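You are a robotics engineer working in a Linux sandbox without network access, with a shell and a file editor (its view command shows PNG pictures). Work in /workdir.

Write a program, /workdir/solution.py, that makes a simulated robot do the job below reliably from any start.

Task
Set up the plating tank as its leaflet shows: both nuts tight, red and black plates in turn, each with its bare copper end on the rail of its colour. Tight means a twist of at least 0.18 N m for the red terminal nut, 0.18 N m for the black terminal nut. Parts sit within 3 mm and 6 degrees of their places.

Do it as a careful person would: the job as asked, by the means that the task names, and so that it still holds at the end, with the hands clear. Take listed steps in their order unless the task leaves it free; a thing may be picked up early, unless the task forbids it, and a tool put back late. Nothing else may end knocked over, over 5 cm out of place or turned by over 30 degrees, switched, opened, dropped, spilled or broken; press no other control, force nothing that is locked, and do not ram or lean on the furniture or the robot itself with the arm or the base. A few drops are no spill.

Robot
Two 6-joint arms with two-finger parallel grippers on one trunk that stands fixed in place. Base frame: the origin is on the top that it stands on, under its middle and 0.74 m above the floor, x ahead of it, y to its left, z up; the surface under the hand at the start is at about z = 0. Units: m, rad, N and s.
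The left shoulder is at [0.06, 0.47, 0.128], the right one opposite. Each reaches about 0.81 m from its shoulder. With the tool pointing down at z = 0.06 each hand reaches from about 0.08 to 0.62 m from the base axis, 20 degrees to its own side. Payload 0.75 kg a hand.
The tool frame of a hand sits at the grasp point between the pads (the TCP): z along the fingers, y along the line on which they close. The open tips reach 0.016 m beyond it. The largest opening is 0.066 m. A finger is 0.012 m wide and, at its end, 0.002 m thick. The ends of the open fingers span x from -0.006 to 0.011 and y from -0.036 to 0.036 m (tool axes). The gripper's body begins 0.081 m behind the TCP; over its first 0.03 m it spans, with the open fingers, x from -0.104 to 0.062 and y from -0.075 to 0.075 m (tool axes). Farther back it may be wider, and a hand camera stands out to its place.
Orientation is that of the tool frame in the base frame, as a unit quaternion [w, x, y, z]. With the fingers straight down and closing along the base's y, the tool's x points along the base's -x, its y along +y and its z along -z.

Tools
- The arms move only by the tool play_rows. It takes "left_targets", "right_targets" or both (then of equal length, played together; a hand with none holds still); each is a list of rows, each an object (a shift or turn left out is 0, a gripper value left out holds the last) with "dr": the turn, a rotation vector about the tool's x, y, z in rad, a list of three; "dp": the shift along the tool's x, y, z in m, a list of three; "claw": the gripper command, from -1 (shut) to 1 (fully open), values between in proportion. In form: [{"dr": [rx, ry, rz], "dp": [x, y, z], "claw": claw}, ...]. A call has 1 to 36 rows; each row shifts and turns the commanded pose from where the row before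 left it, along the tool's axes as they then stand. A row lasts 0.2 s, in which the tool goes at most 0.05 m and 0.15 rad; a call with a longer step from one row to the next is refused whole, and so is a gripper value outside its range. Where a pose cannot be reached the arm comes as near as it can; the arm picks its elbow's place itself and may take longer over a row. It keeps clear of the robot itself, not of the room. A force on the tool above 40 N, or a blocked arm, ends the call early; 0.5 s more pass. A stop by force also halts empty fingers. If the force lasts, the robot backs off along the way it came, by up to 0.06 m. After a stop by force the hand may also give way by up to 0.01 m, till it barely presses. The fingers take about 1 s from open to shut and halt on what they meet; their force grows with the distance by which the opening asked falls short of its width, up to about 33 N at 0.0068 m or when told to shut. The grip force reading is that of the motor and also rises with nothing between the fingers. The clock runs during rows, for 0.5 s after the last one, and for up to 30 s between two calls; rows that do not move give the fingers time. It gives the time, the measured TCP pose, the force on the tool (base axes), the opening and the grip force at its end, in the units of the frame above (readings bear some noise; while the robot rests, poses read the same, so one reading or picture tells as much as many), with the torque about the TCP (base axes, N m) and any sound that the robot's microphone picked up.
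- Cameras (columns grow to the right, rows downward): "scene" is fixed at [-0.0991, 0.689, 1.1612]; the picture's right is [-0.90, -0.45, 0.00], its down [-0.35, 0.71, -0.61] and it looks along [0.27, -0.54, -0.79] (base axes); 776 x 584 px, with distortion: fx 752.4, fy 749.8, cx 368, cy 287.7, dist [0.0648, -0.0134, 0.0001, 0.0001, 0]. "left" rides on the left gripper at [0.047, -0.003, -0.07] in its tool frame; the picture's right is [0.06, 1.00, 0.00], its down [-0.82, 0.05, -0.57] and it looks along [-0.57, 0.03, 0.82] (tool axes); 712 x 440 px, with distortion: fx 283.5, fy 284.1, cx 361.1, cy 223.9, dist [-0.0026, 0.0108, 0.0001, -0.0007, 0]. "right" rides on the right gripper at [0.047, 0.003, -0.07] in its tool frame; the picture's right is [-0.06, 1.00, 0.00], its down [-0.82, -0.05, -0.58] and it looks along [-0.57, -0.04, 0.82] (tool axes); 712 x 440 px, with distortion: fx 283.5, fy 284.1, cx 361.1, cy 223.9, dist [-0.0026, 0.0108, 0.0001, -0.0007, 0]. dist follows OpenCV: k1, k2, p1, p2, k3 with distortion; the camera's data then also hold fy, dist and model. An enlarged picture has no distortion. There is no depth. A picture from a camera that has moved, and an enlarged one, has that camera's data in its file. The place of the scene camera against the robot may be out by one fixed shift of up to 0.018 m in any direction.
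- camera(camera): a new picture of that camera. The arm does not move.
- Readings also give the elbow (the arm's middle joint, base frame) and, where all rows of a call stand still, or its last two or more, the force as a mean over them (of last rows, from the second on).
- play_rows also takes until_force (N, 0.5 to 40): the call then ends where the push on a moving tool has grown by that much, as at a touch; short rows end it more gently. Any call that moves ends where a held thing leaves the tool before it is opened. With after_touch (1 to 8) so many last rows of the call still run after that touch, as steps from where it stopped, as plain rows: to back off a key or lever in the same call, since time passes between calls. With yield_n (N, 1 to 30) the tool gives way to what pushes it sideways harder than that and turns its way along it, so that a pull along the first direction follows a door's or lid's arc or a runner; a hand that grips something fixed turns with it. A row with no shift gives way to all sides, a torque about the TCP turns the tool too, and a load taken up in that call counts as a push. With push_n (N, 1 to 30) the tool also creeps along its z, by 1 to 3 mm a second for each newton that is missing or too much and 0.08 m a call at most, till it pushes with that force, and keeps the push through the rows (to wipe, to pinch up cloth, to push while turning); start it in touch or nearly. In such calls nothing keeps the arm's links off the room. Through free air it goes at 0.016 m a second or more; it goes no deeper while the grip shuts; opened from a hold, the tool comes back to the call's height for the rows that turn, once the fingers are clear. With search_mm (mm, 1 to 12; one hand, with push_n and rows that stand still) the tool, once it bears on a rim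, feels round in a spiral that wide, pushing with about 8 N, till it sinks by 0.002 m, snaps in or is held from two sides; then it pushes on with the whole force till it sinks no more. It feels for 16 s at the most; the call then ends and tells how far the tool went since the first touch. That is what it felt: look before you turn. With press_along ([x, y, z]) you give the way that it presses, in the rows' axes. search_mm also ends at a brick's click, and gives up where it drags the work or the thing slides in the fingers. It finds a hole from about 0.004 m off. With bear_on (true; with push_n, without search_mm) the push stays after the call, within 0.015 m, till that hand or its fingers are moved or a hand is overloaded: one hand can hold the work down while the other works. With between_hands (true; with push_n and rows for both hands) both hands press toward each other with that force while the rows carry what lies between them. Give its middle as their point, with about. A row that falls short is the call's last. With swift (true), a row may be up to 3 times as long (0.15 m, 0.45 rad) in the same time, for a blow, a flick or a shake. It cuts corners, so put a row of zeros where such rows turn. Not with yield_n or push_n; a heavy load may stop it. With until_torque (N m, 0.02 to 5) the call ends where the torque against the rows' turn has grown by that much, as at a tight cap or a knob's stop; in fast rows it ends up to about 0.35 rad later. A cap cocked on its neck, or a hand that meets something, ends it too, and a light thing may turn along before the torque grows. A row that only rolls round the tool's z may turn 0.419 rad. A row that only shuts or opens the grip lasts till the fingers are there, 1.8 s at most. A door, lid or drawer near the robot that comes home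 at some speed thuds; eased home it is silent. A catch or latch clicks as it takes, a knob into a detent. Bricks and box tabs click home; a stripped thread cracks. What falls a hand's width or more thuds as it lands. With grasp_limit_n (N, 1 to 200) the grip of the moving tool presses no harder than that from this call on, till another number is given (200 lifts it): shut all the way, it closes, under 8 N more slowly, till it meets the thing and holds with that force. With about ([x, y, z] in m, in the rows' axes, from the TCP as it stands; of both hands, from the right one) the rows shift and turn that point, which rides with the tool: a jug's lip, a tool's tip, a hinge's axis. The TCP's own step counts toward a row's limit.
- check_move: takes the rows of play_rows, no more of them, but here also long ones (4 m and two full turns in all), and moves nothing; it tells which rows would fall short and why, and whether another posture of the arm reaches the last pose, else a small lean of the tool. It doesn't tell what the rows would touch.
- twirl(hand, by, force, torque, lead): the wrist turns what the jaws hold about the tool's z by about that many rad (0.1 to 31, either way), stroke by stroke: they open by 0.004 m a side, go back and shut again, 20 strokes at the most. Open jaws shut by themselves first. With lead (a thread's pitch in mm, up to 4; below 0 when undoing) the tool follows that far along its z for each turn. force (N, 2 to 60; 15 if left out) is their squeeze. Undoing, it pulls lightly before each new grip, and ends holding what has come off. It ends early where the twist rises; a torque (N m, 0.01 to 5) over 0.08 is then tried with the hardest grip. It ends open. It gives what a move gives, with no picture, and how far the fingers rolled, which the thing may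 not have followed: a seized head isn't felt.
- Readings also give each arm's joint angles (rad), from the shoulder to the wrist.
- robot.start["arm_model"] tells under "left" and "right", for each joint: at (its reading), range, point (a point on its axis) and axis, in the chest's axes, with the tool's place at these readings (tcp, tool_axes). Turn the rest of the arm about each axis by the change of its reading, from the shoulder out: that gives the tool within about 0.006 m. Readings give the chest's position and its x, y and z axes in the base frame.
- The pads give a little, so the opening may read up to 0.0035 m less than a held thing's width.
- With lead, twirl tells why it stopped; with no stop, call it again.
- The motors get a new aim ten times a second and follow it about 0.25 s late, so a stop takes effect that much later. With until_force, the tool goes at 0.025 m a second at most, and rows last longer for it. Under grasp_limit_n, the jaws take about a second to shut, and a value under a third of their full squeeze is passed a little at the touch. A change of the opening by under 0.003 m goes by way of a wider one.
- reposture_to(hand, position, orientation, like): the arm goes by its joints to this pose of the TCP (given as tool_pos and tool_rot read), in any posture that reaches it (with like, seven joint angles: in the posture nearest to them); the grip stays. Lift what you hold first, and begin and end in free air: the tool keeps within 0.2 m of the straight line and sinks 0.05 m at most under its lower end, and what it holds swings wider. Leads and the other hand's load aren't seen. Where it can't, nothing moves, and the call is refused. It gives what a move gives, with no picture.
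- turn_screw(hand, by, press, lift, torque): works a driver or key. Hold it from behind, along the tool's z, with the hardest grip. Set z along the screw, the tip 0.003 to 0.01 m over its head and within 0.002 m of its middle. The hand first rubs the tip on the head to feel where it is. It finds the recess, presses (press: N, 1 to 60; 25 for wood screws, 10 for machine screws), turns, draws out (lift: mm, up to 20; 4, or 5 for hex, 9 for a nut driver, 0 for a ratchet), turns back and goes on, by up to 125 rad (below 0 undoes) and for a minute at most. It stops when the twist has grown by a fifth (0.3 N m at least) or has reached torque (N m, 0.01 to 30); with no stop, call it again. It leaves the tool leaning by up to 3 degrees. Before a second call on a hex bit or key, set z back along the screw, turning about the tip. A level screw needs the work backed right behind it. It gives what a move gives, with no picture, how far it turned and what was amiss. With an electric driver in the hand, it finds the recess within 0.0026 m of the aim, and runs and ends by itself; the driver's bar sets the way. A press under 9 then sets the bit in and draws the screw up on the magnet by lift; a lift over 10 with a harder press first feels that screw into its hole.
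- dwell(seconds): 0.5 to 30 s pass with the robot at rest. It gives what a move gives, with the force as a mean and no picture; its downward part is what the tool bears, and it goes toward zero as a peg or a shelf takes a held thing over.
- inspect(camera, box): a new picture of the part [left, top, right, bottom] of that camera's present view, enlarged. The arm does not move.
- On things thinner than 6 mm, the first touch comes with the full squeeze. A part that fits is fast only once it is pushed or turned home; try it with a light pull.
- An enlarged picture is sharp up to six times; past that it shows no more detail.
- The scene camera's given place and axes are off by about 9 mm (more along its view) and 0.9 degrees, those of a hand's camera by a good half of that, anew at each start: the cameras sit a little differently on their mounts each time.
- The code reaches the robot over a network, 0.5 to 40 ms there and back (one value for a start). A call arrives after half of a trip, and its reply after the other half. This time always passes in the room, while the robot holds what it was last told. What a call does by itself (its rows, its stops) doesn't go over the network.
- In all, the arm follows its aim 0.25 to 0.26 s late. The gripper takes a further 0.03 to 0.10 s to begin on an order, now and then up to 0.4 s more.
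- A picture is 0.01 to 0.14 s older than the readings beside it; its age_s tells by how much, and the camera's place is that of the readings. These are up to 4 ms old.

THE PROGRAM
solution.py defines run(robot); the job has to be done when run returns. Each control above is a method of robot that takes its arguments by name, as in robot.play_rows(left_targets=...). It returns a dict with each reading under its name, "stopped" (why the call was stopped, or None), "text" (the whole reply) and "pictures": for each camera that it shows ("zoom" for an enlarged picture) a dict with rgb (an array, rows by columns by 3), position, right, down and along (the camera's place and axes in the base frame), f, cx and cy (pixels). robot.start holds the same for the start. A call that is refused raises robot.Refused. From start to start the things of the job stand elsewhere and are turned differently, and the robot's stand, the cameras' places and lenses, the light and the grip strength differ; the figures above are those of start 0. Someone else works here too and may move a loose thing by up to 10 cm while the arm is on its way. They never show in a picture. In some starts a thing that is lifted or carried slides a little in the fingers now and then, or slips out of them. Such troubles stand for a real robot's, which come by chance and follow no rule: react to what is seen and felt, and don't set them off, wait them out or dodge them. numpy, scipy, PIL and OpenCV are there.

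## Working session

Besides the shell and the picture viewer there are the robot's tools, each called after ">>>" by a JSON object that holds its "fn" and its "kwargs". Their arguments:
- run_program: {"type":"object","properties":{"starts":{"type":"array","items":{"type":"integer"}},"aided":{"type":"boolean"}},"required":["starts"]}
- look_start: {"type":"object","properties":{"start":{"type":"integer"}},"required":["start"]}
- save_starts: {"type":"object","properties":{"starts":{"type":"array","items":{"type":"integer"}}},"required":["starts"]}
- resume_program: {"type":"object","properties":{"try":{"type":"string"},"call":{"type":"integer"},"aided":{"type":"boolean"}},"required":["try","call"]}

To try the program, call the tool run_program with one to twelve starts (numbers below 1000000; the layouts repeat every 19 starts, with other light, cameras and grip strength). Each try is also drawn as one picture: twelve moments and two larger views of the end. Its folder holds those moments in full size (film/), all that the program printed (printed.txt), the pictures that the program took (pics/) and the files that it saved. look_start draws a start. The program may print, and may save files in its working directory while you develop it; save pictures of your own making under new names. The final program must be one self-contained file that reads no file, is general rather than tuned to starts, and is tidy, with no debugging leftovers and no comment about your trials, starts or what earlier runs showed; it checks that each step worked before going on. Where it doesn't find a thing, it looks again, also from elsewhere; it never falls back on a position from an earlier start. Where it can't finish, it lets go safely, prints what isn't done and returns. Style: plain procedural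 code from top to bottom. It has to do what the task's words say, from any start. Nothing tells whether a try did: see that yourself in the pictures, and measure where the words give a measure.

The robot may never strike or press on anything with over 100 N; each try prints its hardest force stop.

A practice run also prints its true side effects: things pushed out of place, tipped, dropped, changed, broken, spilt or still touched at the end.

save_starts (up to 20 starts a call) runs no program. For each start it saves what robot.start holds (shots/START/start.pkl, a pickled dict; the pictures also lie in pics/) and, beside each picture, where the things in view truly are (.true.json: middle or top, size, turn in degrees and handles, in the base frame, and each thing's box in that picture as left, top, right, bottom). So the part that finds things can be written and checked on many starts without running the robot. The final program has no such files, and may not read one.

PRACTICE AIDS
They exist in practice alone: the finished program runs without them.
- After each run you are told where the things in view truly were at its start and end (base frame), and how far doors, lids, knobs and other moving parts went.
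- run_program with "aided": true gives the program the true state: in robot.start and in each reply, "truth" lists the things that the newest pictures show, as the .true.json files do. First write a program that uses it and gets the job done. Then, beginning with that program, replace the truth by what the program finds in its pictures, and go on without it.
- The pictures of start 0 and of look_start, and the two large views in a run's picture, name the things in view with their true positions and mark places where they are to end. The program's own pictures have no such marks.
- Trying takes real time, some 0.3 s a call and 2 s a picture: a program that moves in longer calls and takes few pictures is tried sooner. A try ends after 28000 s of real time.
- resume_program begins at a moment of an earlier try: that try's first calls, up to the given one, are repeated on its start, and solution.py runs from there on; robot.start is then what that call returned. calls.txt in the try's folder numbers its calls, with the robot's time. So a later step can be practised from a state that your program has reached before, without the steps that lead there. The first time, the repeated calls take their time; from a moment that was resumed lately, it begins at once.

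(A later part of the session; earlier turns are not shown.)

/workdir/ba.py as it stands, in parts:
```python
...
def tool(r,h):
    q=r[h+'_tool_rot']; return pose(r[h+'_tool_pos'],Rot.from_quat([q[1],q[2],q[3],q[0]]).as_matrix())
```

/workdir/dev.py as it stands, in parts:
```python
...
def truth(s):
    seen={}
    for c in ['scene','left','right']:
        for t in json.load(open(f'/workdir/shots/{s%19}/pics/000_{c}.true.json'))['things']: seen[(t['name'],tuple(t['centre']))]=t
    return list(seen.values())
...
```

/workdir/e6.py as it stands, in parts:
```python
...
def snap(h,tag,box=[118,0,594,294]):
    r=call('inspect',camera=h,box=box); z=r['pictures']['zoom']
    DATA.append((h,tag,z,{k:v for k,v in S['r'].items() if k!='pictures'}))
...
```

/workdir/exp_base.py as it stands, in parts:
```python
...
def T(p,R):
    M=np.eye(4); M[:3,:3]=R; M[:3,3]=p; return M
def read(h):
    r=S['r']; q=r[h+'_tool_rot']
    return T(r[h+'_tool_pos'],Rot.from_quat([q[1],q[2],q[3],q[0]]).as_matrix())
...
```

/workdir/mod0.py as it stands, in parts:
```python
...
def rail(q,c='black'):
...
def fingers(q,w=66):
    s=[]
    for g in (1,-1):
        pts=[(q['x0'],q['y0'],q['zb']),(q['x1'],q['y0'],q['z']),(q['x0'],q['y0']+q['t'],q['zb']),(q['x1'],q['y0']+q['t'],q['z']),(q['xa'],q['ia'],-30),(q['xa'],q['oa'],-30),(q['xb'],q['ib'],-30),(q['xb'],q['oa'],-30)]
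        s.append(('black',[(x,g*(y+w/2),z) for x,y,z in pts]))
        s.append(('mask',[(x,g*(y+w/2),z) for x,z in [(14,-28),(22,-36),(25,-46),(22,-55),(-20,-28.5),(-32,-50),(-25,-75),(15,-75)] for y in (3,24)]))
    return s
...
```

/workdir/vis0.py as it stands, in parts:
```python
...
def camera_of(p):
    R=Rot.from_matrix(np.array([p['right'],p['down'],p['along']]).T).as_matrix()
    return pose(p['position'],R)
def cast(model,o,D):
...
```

View /workdir/v/a.png

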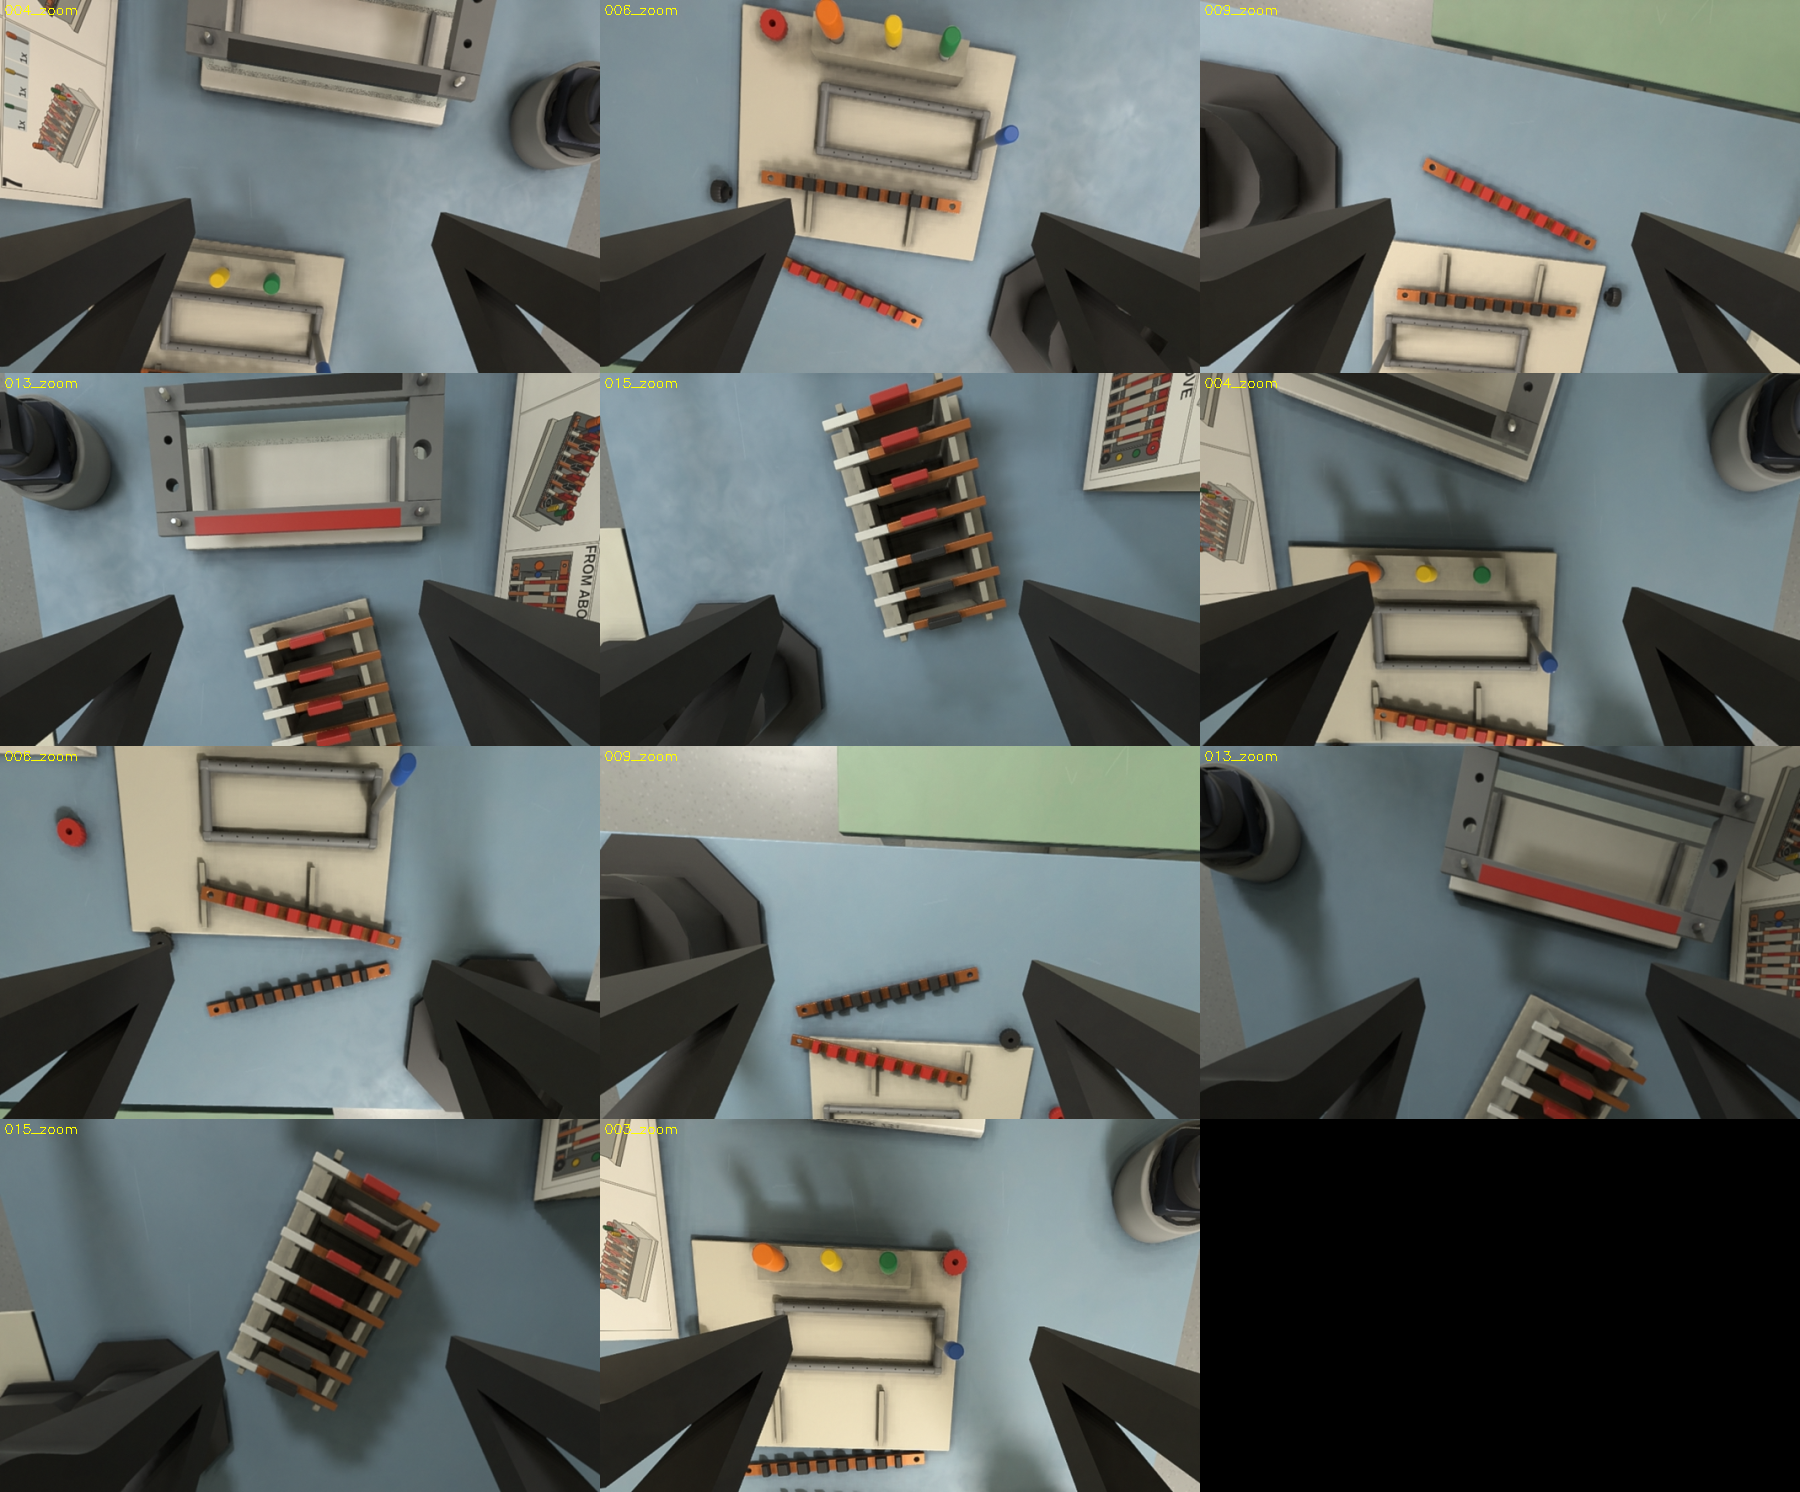

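```bash
cd /workdir; cat > src/a_head.py <<'E'
"""Sets up the plating tank as its leaflet shows.

The parts are found with the two hand cameras by fitting solid models to the edges in the pictures. One Kalman
filter holds the parts' poses together with the errors of the arms and the camera mounts, so every look also
calibrates the robot. Each part is then picked, looked at in the fingers, lowered into its place and checked.
"""
from types import SimpleNamespace as Record

import cv2
import numpy as np
from numpy.linalg import inv, norm
from scipy.spatial import ConvexHull

MM = 0.001
DEG = np.pi / 180
UP = np.array([0.0, 0.0, 1.0])

world = Record()


class Trouble(Exception):
    """A step did not go as planned."""


# ---------------------------------------------------------------- geometry

def pose(position=(0, 0, 0), rotation=np.eye(3)):
    matrix = np.eye(4)
    matrix[:3, :3] = rotation
    matrix[:3, 3] = position
    return matrix


def rot_x(angle):
    c, s = np.cos(angle), np.sin(angle)
    return np.array([[1, 0, 0], [0, c, -s], [0, s, c]])


def rot_y(angle):
    c, s = np.cos(angle), np.sin(angle)
    return np.array([[c, 0, s], [0, 1, 0], [-s, 0, c]])


def rot_z(angle):
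    c, s = np.cos(angle), np.sin(angle)
    return np.array([[c, -s, 0], [s, c, 0], [0, 0, 1]])


def skew(v):
    return np.array([[0, -v[2], v[1]], [v[2], 0, -v[0]], [-v[1], v[0], 0]])


def twist(x):
    """The pose of a shift x[:3] and a rotation vector x[3:]."""
    return pose(x[:3], cv2.Rodrigues(np.array(x[3:], float))[0])


def between(a, b):
    """The shift and rotation vector that lead from pose a to pose b, in a's axes."""
    step = inv(a) @ b
    r = step[:3, :3]
    axis = np.array([r[2, 1] - r[1, 2], r[0, 2] - r[2, 0], r[1, 0] - r[0, 1]]) / 2
    angle = np.arctan2(norm(axis), (np.trace(r) - 1) / 2)
    return np.r_[step[:3, 3], axis / np.sinc(angle / np.pi) if angle < 3 else cv2.Rodrigues(r)[0][:, 0]]


def adjoint(matrix):
    """Carries a small shift and turn from a pose's own axes into its parent's."""
    r = matrix[:3, :3]
    return np.block([[r, skew(matrix[:3, 3]) @ r], [np.zeros((3, 3)), r]])


def apply(matrix, points):
    return np.asarray(points) @ matrix[:3, :3].T + matrix[:3, 3]


def raised(matrix, height):
    return pose(UP * height) @ matrix


def tilt_of(matrix):
    return np.arccos(np.clip(matrix[2, 2], -1, 1))


def spread(shift_mm, turn_deg):
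    """The covariance of a pose from its standard deviations."""
    return np.diag(np.r_[np.ones(3) * shift_mm * MM, np.ones(3) * turn_deg * DEG] ** 2)


E
cat > src/b_shapes.py <<'E'
# ---------------------------------------------------------------- shapes (mm)

# Mean and width of log(red / green), log(green / blue) and log brightness of each surface.
TONES = {
    'red': (1.15, 0.1, 5.0, 0.3, 0.25, 0.6),
    'copper': (0.65, 0.75, 5.0, 0.22, 0.3, 0.6),
    'orange': (0.7, 1.1, 5.3, 0.22, 0.4, 0.5),
    'yellow': (0.2, 1.6, 5.2, 0.2, 0.5, 0.5),
    'green': (-1.0, 0.6, 4.7, 0.4, 0.3, 0.6),
    'blue': (-0.6, -0.6, 4.9, 0.35, 0.3, 0.6),
    'black': (0, 0, 3.8, 0.25, 0.25, 0.6),
    'grey': (0, 0, 4.6, 0.12, 0.12, 0.5),
    'white': (0.03, 0.08, 5.3, 0.12, 0.15, 0.4),
    'steel': (0, 0, 4.8, 0.2, 0.2, 1.2),
    'hole': (0, 0, 4.5, 9, 9, 9),
    'blind': (0, 0, 4.5, 9, 9, 9),
}
COLOUR = {name: index for index, name in enumerate(TONES)}
TONE_TABLE = np.array(list(TONES.values()), 'f4')


def box(x0, x1, y0, y1, z0, z1):
    return [(x, y, z) for x in (x0, x1) for y in (y0, y1) for z in (z0, z1)]


def ring(radius, z, count, x=0, y=0):
    return [(x + radius * np.cos(a), y + radius * np.sin(a), z) for a in np.arange(count) * 2 * np.pi / count]


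def lathe(x, y, profile, count=20):
    return [point for radius, z in profile for point in ring(radius, z, count, x, y)]


def hole(x, y, radius, z):
    return 'hole', lathe(x, y, [(radius, z - 0.05), (radius, z + 0.05)])


def make_shape(solids, marks=(), step=3):
    """A model of convex solids, each (colour, corners), with points along their edges.

    The marks, each (colour, points, wanted), say where a picture should and should not show a colour.
    """
    shape, rows = Record(solids=[]), []
    for index, (colour, corners) in enumerate(solids):
        corners = np.array(corners, float) * MM
        hull = ConvexHull(corners)
        normals = hull.equations[:, :3]
        shape.solids.append(Record(colour=COLOUR[colour], corners=corners,
                                   planes=np.unique(hull.equations.round(6), axis=0)))
        for face, triangle in enumerate(hull.simplices):
            for corner, other in enumerate(hull.neighbors[face]):
                a, b = corners[np.delete(triangle, corner)]
                length = norm(b - a)
                if other > face and normals[face] @ normals[other] < 0.99999 and length > 0.4 * MM:
                    count = max(1, round(length / MM / step))
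                    rows += [[*(a + (b - a) * (k + 0.5) / count), *(b - a) / length, *normals[face], *normals[other],
                              length / count, index, COLOUR[colour]] for k in range(count)]
    rows = np.array(rows)
    shape.points, shape.along, shape.side_a, shape.side_b = np.split(rows[:, :12], 4, axis=1)
    shape.length, shape.solid, shape.colour = rows[:, 12], rows[:, 13].astype(int), rows[:, 14].astype(int)
    shape.corners = np.vstack([solid.corners for solid in shape.solids])
    shape.marks = [(COLOUR[colour], np.array(points, 'f4') * MM, wanted) for colour, points, wanted in marks]
    return shape


def tank_shape():
    """Origin: the middle of the rim's top; +x: the end with two holes and the studs; +y: the red side."""
    solids = [hole(-107, 0, 7.7, 0), hole(107, 18, 5.7, 0), hole(107, -18, 3.7, 0),
              ('white', box(-130, 130, -62, 62, -95.5, -81.5))]
    for s, colour in ((1, 'red'), (-1, 'black')):
        solids += [('grey', box(-124, 124, s * 40, s * 60, -7, 0)), ('grey', box(s * 96, s * 124, -40, 40, -15.6, 0)),
                   (colour, box(-90, 90, s * 45.3, s * 60.3, -0.05, 0.1))]
        solids += [('steel', lathe(x, s * 50, [(3, 0), (3, 7.2), (1.75, 12.4)], 12)) for x in (-104, 104)]
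    xs = (0, -84, -56, -28, 28, 56, 84)
    marks = [('red', [(x, 53, 0) for x in xs], True), ('black', [(x, -53, 0) for x in xs], True),
             ('red', [(-97, 56, 0), (97, 56, 0)], False), ('red', [(x, y, 0) for x in xs[1::2] for y in (40, 66)], False)]
    return make_shape(solids, marks)


def sparger_shape():
    """Origin: the middle of the pipe ring's underside; the riser stands at -x."""
    solids = [('grey', lathe(-89, 0, [(4.85, 8), (4.85, 95.5)], 16)),
              ('blue', lathe(-89, 0, [(7, 95.5), (7, 120), (5.3, 122)]))]
    for s in (1, -1):
        solids += [('grey', [(z, x, y) for x, y, z in lathe(s * 32, 5, [(5, -93), (5, 93)], 16)]),
                   ('grey', [(x, z, y) for x, y, z in lathe(s * 89, 5, [(5, -36), (5, 36)], 16)])]
    xs = (-70, -35, 0, 35, 70)
    marks = [('blue', [(-89, 0, 117), (-89, 0, 102)], True),
             ('grey', [(x, y, 5) for x in xs for y in (-32, 32)] + [(89, -15, 5), (89, 15, 5)], True),
             ('grey', [(x, y, 5) for x in xs[1:] for y in (-46, -18, 18, 46)], False)]
    return make_shape(solids, marks)


def rail_shape(colour):
    """Origin: the middle of the underside; x along the rail."""
    solids = [('copper', box(-113.8, 113.8, -6.75, 6.75, 0, 5)), hole(-104, 0, 3.75, 5), hole(104, 0, 3.75, 5)]
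    for s in (1, -1):
        for x in (0, 24, 48, 72):
            profile = [(x + 4.6, 5), (x + 4.6, 10), (x + 6.75, 13)]
            profile += [(x + 19.4, 5), (x + 19.4, 10), (x + 17.25, 13)] if x < 72 else [(85.9, 5), (84.6, 13)]
            solids.append((colour, [(s * x, y, z) for x, z in profile for y in (-6.8, 6.8)]))
    marks = [(colour, [(x, 0, 10) for x in (12, -12, 36, -36, 60, -60, 81, -81)], True),
             ('copper', [(x, 0, 4) for x in (0, 24, -24, 48, -48, 72, -72)], True),
             ('copper', [(x, 0, 4) for x in (-110.5, -95, 95, 110.5)], True),
             ('copper', [(-120, 0, 4), (120, 0, 4)], False)]
    return make_shape(solids, marks)


def nut_shape(colour):
    """Origin: the middle of the boss's underside."""
    solids = [(colour, lathe(0, 0, [(11.8, 6), (12.8, 7), (12.8, 15.8), (11.8, 16.8)], 24)),
              (colour, lathe(0, 0, [(6.8, 0), (6.8, 6)])), hole(0, 0, 3.3, 16.8), hole(0, 0, 3.3, 0)]
    return make_shape(solids, [(colour, [(6, 0, 12)] + ring(9.5, 11.5, 6), True), (colour, ring(19, 11.5, 8), False)])


def plate_shape(colour):
    """Origin: the middle of the bar's underside; +x: the bare copper end."""
    tab = box(-15.8, 15.8, -3.05, 3.05, 7.1, 26.5) + box(-14.9, 14.9, -3.95, 3.95, 7.1, 26.5)
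    solids = [('copper', box(-30.5, 62, -3.85, 3.85, 0, 7.1)), ('white', box(-62, -30.5, -3.85, 3.85, 0, 7.1)),
              (colour, tab + box(-14, 14, -2.15, 2.15, 7.1, 27.4)),
              ('steel', box(-38, 38, -1.1, 1.1, -63, 0) + box(-34, 34, -1.1, 1.1, -69, 0))]
    marks = [(colour, [(x, 0, 22) for x in (0, -12, 12)], True), ('copper', [(x, 0, 4) for x in (28, 43, 58)], True),
             ('white', [(x, 0, 4) for x in (-36, -47, -58)], True), ('copper', [(68, 0, 4), (-36, 0, 4)], False)]
    return make_shape(solids, marks)


def probe_shape(colour, cap, stem):
    """Origin: the tip."""
    solids = [(colour, lathe(0, 0, [(cap, 60), (cap, 87.7), (cap - 1.5, 90)])),
              ('steel', lathe(0, 0, [(stem - 1.35, 0), (stem, 2), (stem, 60)], 16))]
    marks = [(colour, [(0, 0, 86), (0, 0, 65)] + ring(cap - 3, 76, 4), True), (colour, ring(cap + 9, 76, 6), False)]
    return make_shape(solids, marks)


def finger_solids(opening):
    """The fingers in the tool frame at an opening in mm, each as its wedge and the bulge behind it."""
    wedge = box(-1.6, 8.4, 0, 1.75, 15.9, 15.9) + box(-18.8, 17.8, 4.8, 22.5, -31.6, -31.6)
    bulge = [(x, y, z) for x, z in ((17, -29.5), (24, -37), (28, -48), (24, -57), (-20, -30), (-32, -52), (-25, -77),
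                                    (15, -77)) for y in (3, 24)]
    return [(colour, [(x, s * (y + opening / 2), z) for x, y, z in part])
            for s in (1, -1) for colour, part in (('black', wedge), ('blind', bulge))]


E
cat > src/c_kin.py <<'E'
# ---------------------------------------------------------------- arm kinematics

LOWEST = np.array([-2.0, -1.2, 0.30, -2.2, 0.25, -3.0])
HIGHEST = np.array([2.0, 1.2, 2.9, 2.2, 2.15, 3.0])
UPPER_ARM = np.array([0.0595, 0, 0.3])
FOREARM = 0.3
HAND = 0.1998


def chain(arm, q):
    """The nominal tool pose at joint angles q, and its motion (shift at the origin, turn) for each joint."""
    s = -arm.side
    waist = rot_z(s * q[0])
    upper = waist @ rot_y(q[1])
    elbow = arm.shoulder + upper @ UPPER_ARM
    fore = upper @ rot_y(q[2]) @ rot_z(s * q[3])
    wrist = elbow + fore[:, 2] * FOREARM
    hand = fore @ rot_y(q[4]) @ rot_z(s * q[5])
    axes = np.array([s * UP, waist[:, 1], waist[:, 1], s * fore[:, 2], fore[:, 1], s * hand[:, 2]])
    points = np.array([arm.shoulder, arm.shoulder, elbow, wrist, wrist, wrist])
    return pose(wrist + hand[:, 2] * HAND, hand), np.c_[np.cross(points, axes), axes].T


def nominal_joints(arm, tool):
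    """The joint angles of a nominal tool pose, or None beyond the arm's length."""
    s = -arm.side
    wrist = tool[:3, 3] - HAND * tool[:3, 2] - arm.shoulder
    upper, crook = norm(UPPER_ARM), np.arctan2(UPPER_ARM[0], UPPER_ARM[2])
    cosine = (wrist @ wrist - upper ** 2 - FOREARM ** 2) / (2 * upper * FOREARM)
    if abs(cosine) > 1:
        return None
    waist, bend = np.arctan2(wrist[1], wrist[0]), np.arccos(cosine)
    pitch = np.arctan2(norm(wrist[:2]), wrist[2]) - np.arctan2(FOREARM * np.sin(bend), upper + FOREARM * cosine)
    w = (rot_z(waist) @ rot_y(pitch + bend)).T @ tool[:3, :3]
    return np.array([s * waist, pitch - crook, bend + crook, s * np.arctan2(w[1, 2], w[0, 2]),
                     np.arccos(np.clip(w[2, 2], -1, 1)), s * np.arctan2(w[2, 1], -w[2, 0])])


def tool_pose(arm, q=None):
    """Where the tool truly is at the joint readings q (by default the present ones)."""
    return arm.base @ chain(arm, (arm.q if q is None else q) + arm.offset)[0]


def joints(arm, tool, margin=0.0):
    """The joint readings at which the tool truly has this pose, or None if it is out of reach."""
    q = nominal_joints(arm, inv(arm.base) @ tool)
    if q is None:
        return None
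    q = q - arm.offset
    return q if (q > LOWEST + margin).all() and (q < HIGHEST - margin).all() else None


def pointing(yaw, lean=0.0):
    """Fingers down, with the camera on the side of the yaw and the tips leaning toward that side."""
    return rot_z(yaw) @ rot_y(-lean) @ np.diag([1.0, -1.0, -1.0])


E
cat > src/d_vision.py <<'E'
# ---------------------------------------------------------------- pictures

NEAR_BOX = [118, 0, 594, 294]
WIDE_BOX = [0, 0, 712, 440]


def make_view(arm, picture):
    axes = np.array([picture['right'], picture['down'], picture['along']]).T
    camera = pose(picture['position'], cv2.Rodrigues(cv2.Rodrigues(axes)[0])[0])
    view = Record(arm=arm, q=nominal_joints(arm, camera @ inv(arm.given_eye)), opening=arm.opening, maps={},
                  image=picture['rgb'].astype('f4'), f=picture['f'], centre=np.array([picture['cx'], picture['cy']]))
    view.size = np.array(view.image.shape[1::-1])
    view.fingers = make_shape(finger_solids(arm.opening / MM), step=2)
    return view


def take_view(arm, crop=NEAR_BOX):
    return make_view(arm, world.robot.inspect(camera=arm.name, box=crop)['pictures']['zoom'])


def camera_pose(view):
    return tool_pose(view.arm, view.q) @ view.arm.eye


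def pixels(view, points):
    return points[..., :2] / np.maximum(points[..., 2:], 0.005) * view.f + view.centre


def likeness(rgb, colour):
    """How well pixels match the colours with these indices, from 0 to 1."""
    level = np.log(rgb + 8)
    red, green, blue = level[..., 0], level[..., 1], level[..., 2]
    tone, total = TONE_TABLE[colour], 0
    for k, value in enumerate((red - green, green - blue, np.maximum(np.maximum(red, green), blue))):
        total = total + np.maximum(abs(value - tone[..., k]) / tone[..., k + 3] - 0.7, 0) ** 2
    return np.exp(-0.5 * total)


def colour_map(view, colour):
    """The likeness of a colour all over a picture; -1 on the fingers and on the border."""
    if colour not in view.maps:
        found = cv2.GaussianBlur(likeness(view.image, colour), (0, 0), 1.0)
        for solid in view.fingers.solids:
            corners = pixels(view, apply(inv(view.arm.eye), solid.corners)).round().astype('i4')
            cv2.fillConvexPoly(found, cv2.convexHull(corners), -1)
        view.maps[colour] = cv2.rectangle(found, (0, 0), tuple(view.size - 1), -1)
    return view.maps[colour]


def first_hits(shape, placed, rays):
    """For rays from the camera (z = 1): the depth and the index of the first solid of a shape that they meet."""
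    depth, index = np.full(len(rays), np.inf), np.full(len(rays), -1)
    origin, x, y = inv(placed)[:3, 3], rays[:, 0], rays[:, 1]
    for k, solid in enumerate(shape.solids):
        corners = apply(placed, solid.corners)
        flat = corners[:, :2] / np.maximum(corners[:, 2:], 1e-4)
        low, high = flat.min(0), flat.max(0)
        near = np.flatnonzero((x >= low[0]) & (x <= high[0]) & (y >= low[1]) & (y <= high[1]))
        if len(near):
            slope = rays[near] @ (placed[:3, :3] @ solid.planes[:, :3].T) + 1e-12
            cut = -(solid.planes[:, :3] @ origin + solid.planes[:, 3]) / slope
            enter, leave = np.where(slope < 0, cut, 0).max(1), np.where(slope > 0, cut, np.inf).min(1)
            hit = (enter < leave) & (enter < depth[near])
            depth[near[hit]], index[near[hit]] = enter[hit], k
    return depth, index


def scenery(view, but=None):
    """The fingers and the known things, each as (shape, pose in the camera's frame)."""
    to_camera = inv(camera_pose(view))
    return [(view.fingers, inv(view.arm.eye))] + [
        (thing.shape, inv(view.arm.eye) @ thing.pose if thing.hand is view.arm else to_camera @ world_pose(thing))
        for thing in world.things if thing is not but and thing.pose is not None]


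def outline(view, shape, placed, others):
    """The visible edge points of a shape: their indices, normals in the picture and the colours beyond them."""
    sight = shape.points - inv(placed)[:3, 3]
    index = np.flatnonzero(((shape.side_a * sight).sum(1) * (shape.side_b * sight).sum(1) < 0)
                           & (shape.colour != COLOUR['blind']))
    points = apply(placed, shape.points[index])
    uv = pixels(view, points)
    inside = (points[:, 2] > 0.01) & (uv > 4).all(1) & (uv < view.size - 5).all(1)
    index, points = index[inside], points[inside]
    normal = np.cross(shape.along[index], sight[index])
    normal *= np.sign((normal * (shape.side_a + shape.side_b)[index]).sum(1))[:, None]
    normal = normal @ placed[:3, :2].T.copy().T[:, :0].T if False else (normal @ placed[:3, :3].T)[:, :2]
    normal /= norm(normal, axis=1)[:, None] + 1e-12
    gap = np.c_[normal, np.zeros(len(index))] * 1.5 / view.f
    rays = np.vstack([points / points[:, 2:] - gap, points / points[:, 2:] + gap])
    depth, own = first_hits(shape, placed, rays)
    colour = np.array([solid.colour for solid in shape.solids] + [-1])[own]
    for other, there in others:
        other_depth, hit = first_hits(other, there, rays)
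        nearer = other_depth < depth - 1.0 * MM
        depth[nearer], own[nearer] = other_depth[nearer], -1
        colour[nearer] = np.array([solid.colour for solid in other.solids])[hit[nearer]]
    n = len(index)
    beyond = colour[n:]
    keep = ((own[:n] == shape.solid[index]) & (beyond != shape.colour[index]) & (beyond != COLOUR['blind'])
            & ((depth[n:] > points[:, 2] - 4 * MM) | (own[n:] >= 0)))
    return index[keep], normal[keep], beyond[keep], inside.mean() if len(inside) else 0


def find_edges(view, uv, normal, inner, outer, reach):
    """For each outline point: the offset along its normal to the likeliest edge, and that edge's score."""
    steps = np.arange(-reach - 2, reach + 2.1)
    line = uv[:, None] + normal[:, None] * steps[:, None]
    tangent = (normal[:, ::-1] * [1, -1])[:, None]
    profile = sum(cv2.remap(view.image, (line + tangent * side).astype('f4'), None, cv2.INTER_LINEAR,
                            borderMode=cv2.BORDER_REPLICATE) for side in (-1.5, 0, 1.5)) / 3
    slope = norm(profile[:, 2:] - profile[:, :-2], axis=2)
    before, here, after = slope[:, :-2], slope[:, 1:-1], slope[:, 2:]
    inner, outer = inner[:, None], outer[:, None]
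    beyond = np.where(outer >= 0, likeness(profile[:, 4:], outer), 1)
    beyond *= np.where(inner < COLOUR['grey'], 1 - 0.7 * likeness(profile[:, 4:], inner), 1)
    score = here / (here + 25) * likeness(profile[:, :-4], inner) * (0.15 + 0.85 * beyond)
    score *= ((here >= before) & (here > after) & (here > 7)) * np.exp(-0.7 * (steps[2:-2] / reach) ** 2)
    best = np.arange(len(uv)), score.argmax(1)
    curve = before[best] - 2 * here[best] + after[best] - 1e-6
    return steps[2:-2][best[1]] + np.clip(0.5 * (before[best] - after[best]) / curve, -0.5, 0.5), score[best]


def fit_shape(view, shape, start, expected, covariance, others, reaches=(9, 5, 3, 3)):
    """Fits a shape's pose in the camera's frame to a picture, given a prior; tells how much of the outline agrees."""
    placed, prior = start, inv(covariance)
    for turn, reach in enumerate(reaches):
        if turn % 2 == 0:
            index, normal, beyond, framed = outline(view, shape, placed, others)
            points, length = shape.points[index], shape.length[index]
            if len(index) < 8:
                return Record(placed=placed, quality=0.0, seen=0.0)
        uv = pixels(view, apply(placed, points))
        offset, score = find_edges(view, uv, normal, shape.colour[index], beyond, reach)
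        target = uv + normal * offset[:, None]
        trust = np.minimum(score / 0.3, 1) * (score > 0.04) * np.minimum(length / (3 * MM), 1)
        for step in range(5):
            there = apply(placed, points)
            miss = ((target - pixels(view, there)) * normal).sum(1)
            pull = np.c_[normal, -(normal * there[:, :2]).sum(1) / there[:, 2]] * view.f / there[:, 2:] @ placed[:3, :3]
            jacobian = np.c_[pull, np.cross(points, pull)]
            weight = trust / (1 + (miss / max(0.7, reach / 2 * 0.7 ** step)) ** 2) ** 2
            information = jacobian.T @ (jacobian * weight[:, None])
            gradient = jacobian.T @ (weight * miss) - prior @ between(expected, placed)
            placed = placed @ twist(np.linalg.solve(information + prior, gradient))
    agrees = (abs(miss) < 1.2) & (score > 0.08)
    delta = between(expected, placed)
    return Record(placed=placed, information=information, delta=delta, surprise=delta @ prior @ delta, framed=framed,
                  quality=length[agrees].sum() / length.sum(), seen=length[agrees].sum(), uv=pixels(view, there), ok=agrees)


def mark_scores(view, shape, rotations, positions):
    """How well a shape's colour marks agree with a picture, for arrays of poses in the camera's frame."""
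    total = 1
    for colour, points, wanted in shape.marks:
        there = (points @ np.swapaxes(rotations, -1, -2).astype('f4')) + positions[..., None, :].astype('f4')
        scale = np.float32(view.f) / np.maximum(there[..., 2], 0.005)
        u, v = (np.clip(there[..., k] * scale + np.float32(view.centre[k] + 0.5), 0, view.size[k] - 1).astype('i4')
                for k in (0, 1))
        value = colour_map(view, colour)[v, u]
        agreement = np.where(value < 0, 0.4, value if wanted else 1 - value).mean(-1)
        total = total * (0.05 + 0.95 * agreement if wanted else 0.25 + 0.75 * agreement)
    return total


# ---------------------------------------------------------------- the filter

ARM_STATES = 18
READING_NOISE = spread(0.15, 0.05)


def world_pose(thing):
    return thing.pose if thing.hand is None else tool_pose(thing.hand) @ thing.pose


def set_pose(thing, matrix, covariance, hand=None):
    """Starts a thing's estimate anew, in the base frame or in the tool frame of the hand that holds it."""
    thing.pose, thing.hand = matrix, hand
    world.covariance[thing.slot, :] = 0
    world.covariance[:, thing.slot] = 0
    world.covariance[thing.slot, thing.slot] = covariance


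def loosen(thing, covariance):
    world.covariance[thing.slot, thing.slot] += covariance


def expect(view, thing):
    """A thing's pose in the camera's frame, and its Jacobian over the filter's state. No thing: the fingers."""
    arm = view.arm
    jacobian = np.zeros((6, len(world.covariance)))
    if thing is None:
        placed = inv(arm.eye)
    elif thing.hand is arm:
        placed = inv(arm.eye) @ thing.pose
    else:
        placed = inv(camera_pose(view)) @ thing.pose
        to_thing = -adjoint(inv(thing.pose) @ arm.base)
        jacobian[:, arm.first:arm.first + 6] = to_thing @ chain(arm, view.q + arm.offset)[1]
        jacobian[:, arm.first + 6:arm.first + 12] = to_thing @ adjoint(pose(arm.shoulder))
    jacobian[:, arm.first + 12:arm.first + 18] = -adjoint(inv(placed))
    if thing is not None:
        jacobian[:, thing.slot] = np.eye(6)
    return placed, jacobian, jacobian @ world.covariance @ jacobian.T + READING_NOISE


def absorb(fit, jacobian, covariance):
    """Takes a fit into the filter."""
    link = world.covariance @ jacobian.T
    change = link @ np.linalg.solve(covariance, fit.delta)
    gain = fit.information @ inv(np.eye(6) + covariance @ fit.information)
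    world.covariance -= link @ (gain + gain.T) @ link.T / 2
    for arm in world.arms:
        offset, base, eye = change[arm.first:arm.first + ARM_STATES].reshape(3, 6)
        arm.offset = arm.offset + offset
        arm.base = arm.base @ pose(arm.shoulder) @ twist(base) @ pose(-arm.shoulder)
        arm.eye = arm.eye @ twist(eye)
    for thing in world.things:
        if thing.pose is not None:
            thing.pose = thing.pose @ twist(change[thing.slot])


E
sed -i 's/    normal = normal @ placed\[:3, :2\].T.copy().T\[:, :0\].T if False else (normal @ placed\[:3, :3\].T)\[:, :2\]/    normal = (normal @ placed[:3, :3].T)[:, :2]/' src/d_vision.py; grep -n "placed\[:3, :3\].T)\[:, :2\]" src/d_vision.py
```

```text
87:    normal = (normal @ placed[:3, :3].T)[:, :2]
```

```bash
cd /workdir; export OMP_NUM_THREADS=1 OPENBLAS_NUM_THREADS=1
python - <<'E'
s=open('src/d_vision.py').read()
s=s.replace("""    agrees = (abs(miss) < 1.2) & (score > 0.08)
""","""    agrees = (abs(miss) < 1.2) & (score > 0.08)
    length = length * (shape.colour[index] < COLOUR['steel'])
""").replace("length[agrees].sum() / length.sum()","length[agrees].sum() / (length.sum() + 1e-9)")
open('src/d_vision.py','w').write(s)
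E
cat > src/e_find.py <<'E'
# ---------------------------------------------------------------- finding things

def climb(view, shape, start, covariance, rounds=(1, 0.6, 0.3, 0.15), count=150):
    """Shifts and turns a pose at random, within a covariance, toward a better mark score."""
    root, best, top = np.linalg.cholesky(covariance), start, 0
    for scale in rounds:
        steps = world.random.standard_normal((count, 6)) @ root.T * scale
        steps[0] = 0
        turn = np.cross(np.eye(3), steps[:, None, 3:])
        scores = mark_scores(view, shape, best[:3, :3] @ (np.eye(3) + turn + turn @ turn / 2), apply(best, steps[:, :3]))
        best, top = best @ twist(steps[scores.argmax()]), scores.max()
    return best, top


def measure(view, thing, tries=0):
    """Fits a thing near where it is expected; tries adds starts drawn from its uncertainty."""
    shape = view.fingers if thing is None else thing.shape
    expected, jacobian, covariance = expect(view, thing)
    others = [] if thing is None else scenery(view, thing)
    best = fit_shape(view, shape, expected, expected, covariance, others)
    for _ in range(tries):
        if best.quality > 0.9:
            break
        if shape.marks:
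            start = climb(view, shape, expected, covariance, count=400)[0]
        else:
            start = expected @ twist(np.linalg.cholesky(covariance) @ world.random.standard_normal(6))
        fit = fit_shape(view, shape, start, expected, covariance, others, (14, 9, 5, 3, 3))
        if fit.quality * fit.seen > best.quality * best.seen:
            best = fit
    best.jacobian, best.covariance = jacobian, covariance
    return best


def credible(fit, thing):
    return fit.quality > thing.least_quality and fit.seen > thing.least_seen and fit.surprise < 30


def track(view, thing, tries=0):
    """Updates a thing from a picture if it shows there as expected."""
    fit = measure(view, thing, tries)
    if credible(fit, thing):
        absorb(fit, fit.jacobian, fit.covariance)
    return credible(fit, thing)


def calibrate_eye(views):
    """Finds the camera's place on the hand from the fingers, which stay dark while the background changes."""
    view = Record(**vars(views[0]))
    view.image = np.max([v.image for v in views], axis=0)
    fit = measure(view, None, tries=25)
    if fit.quality < 0.75:
        raise Trouble(f'the {view.arm.name} camera does not show its fingers')
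    absorb(fit, fit.jacobian, fit.covariance)


def guesses(view, thing, rest):
    """Poses (score, base frame) in a rest at which the thing's marks match a picture."""
    shape, camera = thing.shape, camera_pose(view)
    colour, anchor = shape.marks[0][0], rest.rotation @ shape.marks[0][1][0]
    height = rest.height + anchor[2]
    step = max(2, round(thing.grain * view.f / (camera[2, 3] - height)))
    uv = np.argwhere(colour_map(view, colour)[::step, ::step] > 0.35)[:, ::-1] * step
    rays = np.c_[(uv - view.centre) / view.f, np.ones(len(uv))]
    sight = rays @ camera[:3, :3].T
    depth = (height - camera[2, 3]) / np.minimum(sight[:, 2], -1e-6)
    spots = camera[:3, 3] + sight * depth[:, None]
    keep = (spots[:, 0] > -0.02) & (spots[:, 0] < 0.72) & (abs(spots[:, 1]) < 0.8) & (depth > 0)
    for other, there in scenery(view, thing):
        other_depth, hit = first_hits(other, there, rays)
        keep &= (hit < 0) | (other_depth > depth + 12 * MM)
    spots = world.random.permutation(spots[keep])[:4000]
    if not len(spots):
        return []
    turns = np.array([rot_z(a) for a in np.arange(rest.yaws) * 2 * np.pi / rest.yaws])
    to_camera = inv(camera)
    rotations = to_camera[:3, :3] @ turns @ rest.rotation
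    scores = np.vstack([mark_scores(view, shape, rotations, apply(to_camera, part[:, None] - turns @ anchor))
                        for part in np.array_split(spots, 1 + len(spots) * rest.yaws // 20000)])
    found = []
    while len(found) < 8 and scores.max() > 0.06:
        spot, yaw = np.unravel_index(scores.argmax(), scores.shape)
        found.append((scores.max(), pose(spots[spot] - turns[yaw] @ anchor, turns[yaw] @ rest.rotation)))
        alike = turns[:, :, 0] @ turns[yaw, :, 0] > np.cos(25 * DEG)
        scores[np.ix_(norm(spots - spots[spot], axis=1) < 12 * MM, alike)] = 0
    return found


def rest_covariance(matrix, rest):
    to_thing = adjoint(pose(rotation=matrix[:3, :3].T))
    return to_thing @ spread([15, 15, rest.height_doubt], [rest.tilt_doubt, rest.tilt_doubt, 8]) @ to_thing.T


def detect(views, thing, rests):
    """Searches pictures for a thing in any of these rests and starts its estimate at the best match."""
    thing.pose, thing.hand, candidates, best = None, None, [], None
    for view in views:
        to_camera = inv(camera_pose(view))
        for rest in rests:
            for score, matrix in guesses(view, thing, rest):
                doubt = spread(2, 1) + rest_covariance(matrix, rest) / 4
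                start, score = climb(view, thing.shape, to_camera @ matrix, doubt)
                candidates.append((score, view, rest, matrix, start))
    candidates.sort(key=lambda candidate: -candidate[0])
    for score, view, rest, matrix, start in candidates[:14]:
        if best and (score < 0.5 * candidates[0][0] or best[0] > 0.85 * score ** 0.3):
            break
        set_pose(thing, matrix, rest_covariance(matrix, rest))
        expected, jacobian, covariance = expect(view, thing)
        fit = fit_shape(view, thing.shape, start, expected, covariance, scenery(view, thing))
        merit = fit.quality * score ** 0.3 * min(1, fit.seen / thing.least_seen / 2)
        DEBUG('cand', thing.name, score, fit.quality, fit.seen, getattr(fit,'surprise',0), matrix[:3, 3])
        if credible(fit, thing) and (best is None or merit > best[0]):
            best = merit, view, rest, matrix, fit, jacobian, covariance
    thing.pose = None
    if best is None:
        return False
    merit, view, rest, matrix, fit, jacobian, covariance = best
    set_pose(thing, matrix, rest_covariance(matrix, rest))
    absorb(fit, jacobian, covariance)
    DEBUG('found', thing.name, merit, fit.quality, fit.seen)
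    for other in views:
        if other is not view:
            track(other, thing, tries=2)
    return True


E
cat > src/g_setup.py <<'E'
# ---------------------------------------------------------------- the things and the robot

RIM = 95.5 * MM


def make_rest(height, yaws, rotation=np.eye(3), height_doubt=0.5, tilt_doubt=0.5):
    """A way to lie: the origin's height (mm), the yaws to try, and how sure height (mm) and tilt (degrees) are."""
    return Record(height=height * MM, yaws=yaws, rotation=rotation, height_doubt=height_doubt, tilt_doubt=tilt_doubt)


def add_thing(name, kind, shape, rests, least_seen, grain=3, least_quality=0.55):
    first = 2 * ARM_STATES + 6 * len(world.things)
    thing = Record(name=name, kind=kind, shape=shape, rests=rests, least_seen=least_seen * MM, grain=grain * MM,
                   least_quality=least_quality, slot=slice(first, first + 6), pose=None, hand=None, done=False)
    world.things.append(thing)
    return thing


def make_things():
    world.things = []
    world.tank = add_thing('tank', 'tank', tank_shape(), [make_rest(95.5, 90, height_doubt=0.3, tilt_doubt=0.1)], 200, 6)
    for colour, count in (('red', 4), ('black', 3)):
        shape = plate_shape(colour)
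        for k in range(count):
            add_thing(f'{colour} plate {k + 1}', 'plate', shape, [make_rest(83, 90, height_doubt=1, tilt_doubt=1.5)], 90,
                      3 if colour == 'red' else 4, 0.4)
    add_thing('sparger', 'sparger', sparger_shape(), [make_rest(8, 90, height_doubt=4, tilt_doubt=2)], 200, 4, 0.45)
    for colour in ('red', 'black'):
        add_thing(f'{colour} rail', 'rail', rail_shape(colour), [make_rest(8, 150, height_doubt=8, tilt_doubt=5)], 150, 4)
    for name, colour, cap, stem in (('heater', 'orange', 9.9, 7), ('probe', 'green', 7.9, 5), ('thermometer', 'yellow', 7.4, 3)):
        add_thing(name, 'probe', probe_shape(colour, cap, stem), [make_rest(8, 1, height_doubt=1, tilt_doubt=2)], 35, 2)
    for colour in ('red', 'black'):
        rests = [make_rest(3, 1, height_doubt=5, tilt_doubt=5), make_rest(6, 12, rot_y(47 * DEG), 4, 8),
                 make_rest(15, 12, rot_y(90 * DEG), 4, 5)]
        add_thing(f'{colour} nut', 'nut', nut_shape(colour), rests, 35, 3)


def make_arm(name, side, start):
    arm = Record(name=name, side=side, shoulder=np.array([0.06, 0.47 * side, 0.128]), first=ARM_STATES * (side < 0),
                 offset=np.zeros(6), base=np.eye(4), play=np.zeros(6), held=None)
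    arm.q = np.delete(start['arm_model'][name]['at'], 2)
    arm.aim, arm.opening = arm.q.copy(), start[name + '_gripper_width']
    picture = start['pictures'][name]
    axes = np.array([picture['right'], picture['down'], picture['along']]).T
    arm.given_eye = inv(chain(arm, arm.q)[0]) @ pose(picture['position'], cv2.Rodrigues(cv2.Rodrigues(axes)[0])[0])
    arm.eye = arm.given_eye.copy()
    return arm


def set_up(robot):
    world.robot, world.random = robot, np.random.default_rng(0)
    world.arms = [make_arm('left', 1, robot.start), make_arm('right', -1, robot.start)]
    make_things()
    doubt = np.r_[0.025, 0.02, 0.025, 0.045, 0.04, 0.04, [2 * MM] * 3, [0.25 * DEG] * 3, [3.5 * MM] * 3, [0.4 * DEG] * 3]
    world.covariance = np.diag(np.r_[doubt, doubt, np.zeros(6 * len(world.things))] ** 2)


E
cat > off.py <<'E'
# offline harness
import pickle,sys,time,glob,numpy as np
np.set_printoptions(precision=4, suppress=True, linewidth=200)
VERB=set()
def DEBUG(tag,*a):
    if tag in VERB: print(tag,*[np.round(x,3) if not isinstance(x,str) else x for x in a])
for f in sorted(glob.glob('/workdir/src/[a-y]_*.py')): exec(compile(open(f).read(),f,'exec'))
from dev import truth
from scipy.spatial.transform import Rotation as Rot
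TN={'tank':'plating tank','sparger':'air sparger','red rail':'red bus rail','black rail':'black bus rail','red nut':'red terminal nut','black nut':'black terminal nut','heater':'immersion heater','probe':'reference probe','thermometer':'stem thermometer'}
MID={'tank':[0,0,-.0415],'sparger':[0,0,.061],'rail':[0,0,.0065],'nut':[0,0,.0085],'probe':[0,0,.045],'plate':[0,0,-.0208]}
def truths(s):
    import re
    return TR[s%19]
def middle(t): return apply(world_pose(t),MID[t.kind])
def terr(t,T):
    n=TN.get(t.name) or ('anode plate' if 'red' in t.name else 'cathode plate')
    c=[np.array(x['centre']) for x in T if x['name']==n]
    if t.pose is None: return 'MISSING'
    if not c: return 'notruth'
    e=min((middle(t)-x for x in c),key=norm)*1000
    return '%d,%d,%d'%tuple(e.round())
def load_survey(s):
    D=pickle.load(open(f'/workdir/survey/{s}.pkl','rb'))
    L=pickle.load(open(glob.glob(f'/workdir/runs/01[01]_start{s}/log.pkl')[0],'rb'))
    set_up(Record(start=L[0][2])); V=[]
    for h,tag,p,r in D:
        arm=world.arms[h=='right']; arm.opening=r[h+'_gripper_width']; V.append(make_view(arm,p))
    return V
def overlay(view,things=None,z=1):
    im=np.ascontiguousarray(view.image[:,:,::-1].astype('u1')); im=cv2.resize(im,None,fx=z,fy=z,interpolation=cv2.INTER_CUBIC)
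    for t in [None]+[t for t in (things or world.things) if t.pose is not None and (t.hand is None or t.hand is view.arm)]:
        sh=view.fingers if t is None else t.shape; M=expect(view,t)[0]; i=outline(view,sh,M,scenery(view,t) if t else [])[0]
        for u in pixels(view,apply(M,sh.points[i])): cv2.circle(im,(int((u[0]+.5)*z*16-8),int((u[1]+.5)*z*16-8)),10,(0,255,0) if t else (255,255,0),-1,cv2.LINE_AA,4)
    return im
def sheet(ims,out='v/a.png',cols=3):
    ims=list(ims)
    while len(ims)%cols: ims.append(ims[0]*0)
    cv2.imwrite(out,np.vstack([np.hstack(ims[i:i+cols]) for i in range(0,len(ims),cols)]))
E
cat > t11.py <<'E'
from off import *
import off
for a in sys.argv[2:]: VERB.add(a)
for s in eval(sys.argv[1]):
    V=load_survey(s); T=truth(s); t0=time.time(); out=[]
    for arm in world.arms: calibrate_eye([v for v in V if v.arm is arm])
    tm=[time.time()-t0]
    for t in world.things:
        t0=time.time(); detect(V,t,t.rests); tm.append(time.time()-t0)
    print(s,' '.join(t.name[:1]+t.kind[:2]+':'+terr(t,T) for t in world.things),'time %.1f'%sum(tm)); 
print(np.round(tm,1)); sheet([overlay(v) for v in V])
E
python t11.py "[6]" found
```

```text
found tank 0.765 0.779 1.647
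found red plate 1 0.928 0.931 0.36
found red plate 2 0.928 0.931 0.36
found red plate 3 0.928 0.931 0.36
found red plate 4 0.87 0.873 0.312
found black plate 1 0.971 0.973 0.348
found black plate 2 0.919 0.922 0.329
found black plate 3 0.97 0.973 0.35
found sparger 0.705 0.885 0.888
found red rail 0.872 0.874 0.709
found black rail 0.984 1.0 0.814
found heater 0.991 1.0 0.102
found probe 0.976 1.0 0.105
found thermometer 0.987 1.0 0.102
found red nut 0.997 1.0 0.098
6 tta:-7,2,0 rpl:-7,2,-1 rpl:-7,3,0 rpl:-7,2,0 rpl:-7,3,0 bpl:-8,2,0 bpl:-7,3,0 bpl:-7,1,0 ssp:-3,5,6 rra:5,-1,8 bra:-6,5,7 hpr:-7,4,0 ppr:-8,4,1 tpr:-7,4,0 rnu:-6,3,-7 bnu:MISSING time 9.2
[0.  0.4 0.2 0.2 0.1 0.2 0.8 0.8 0.8 1.8 0.2 2.4 0.1 0.1 0.1 0.2 0.6]
```

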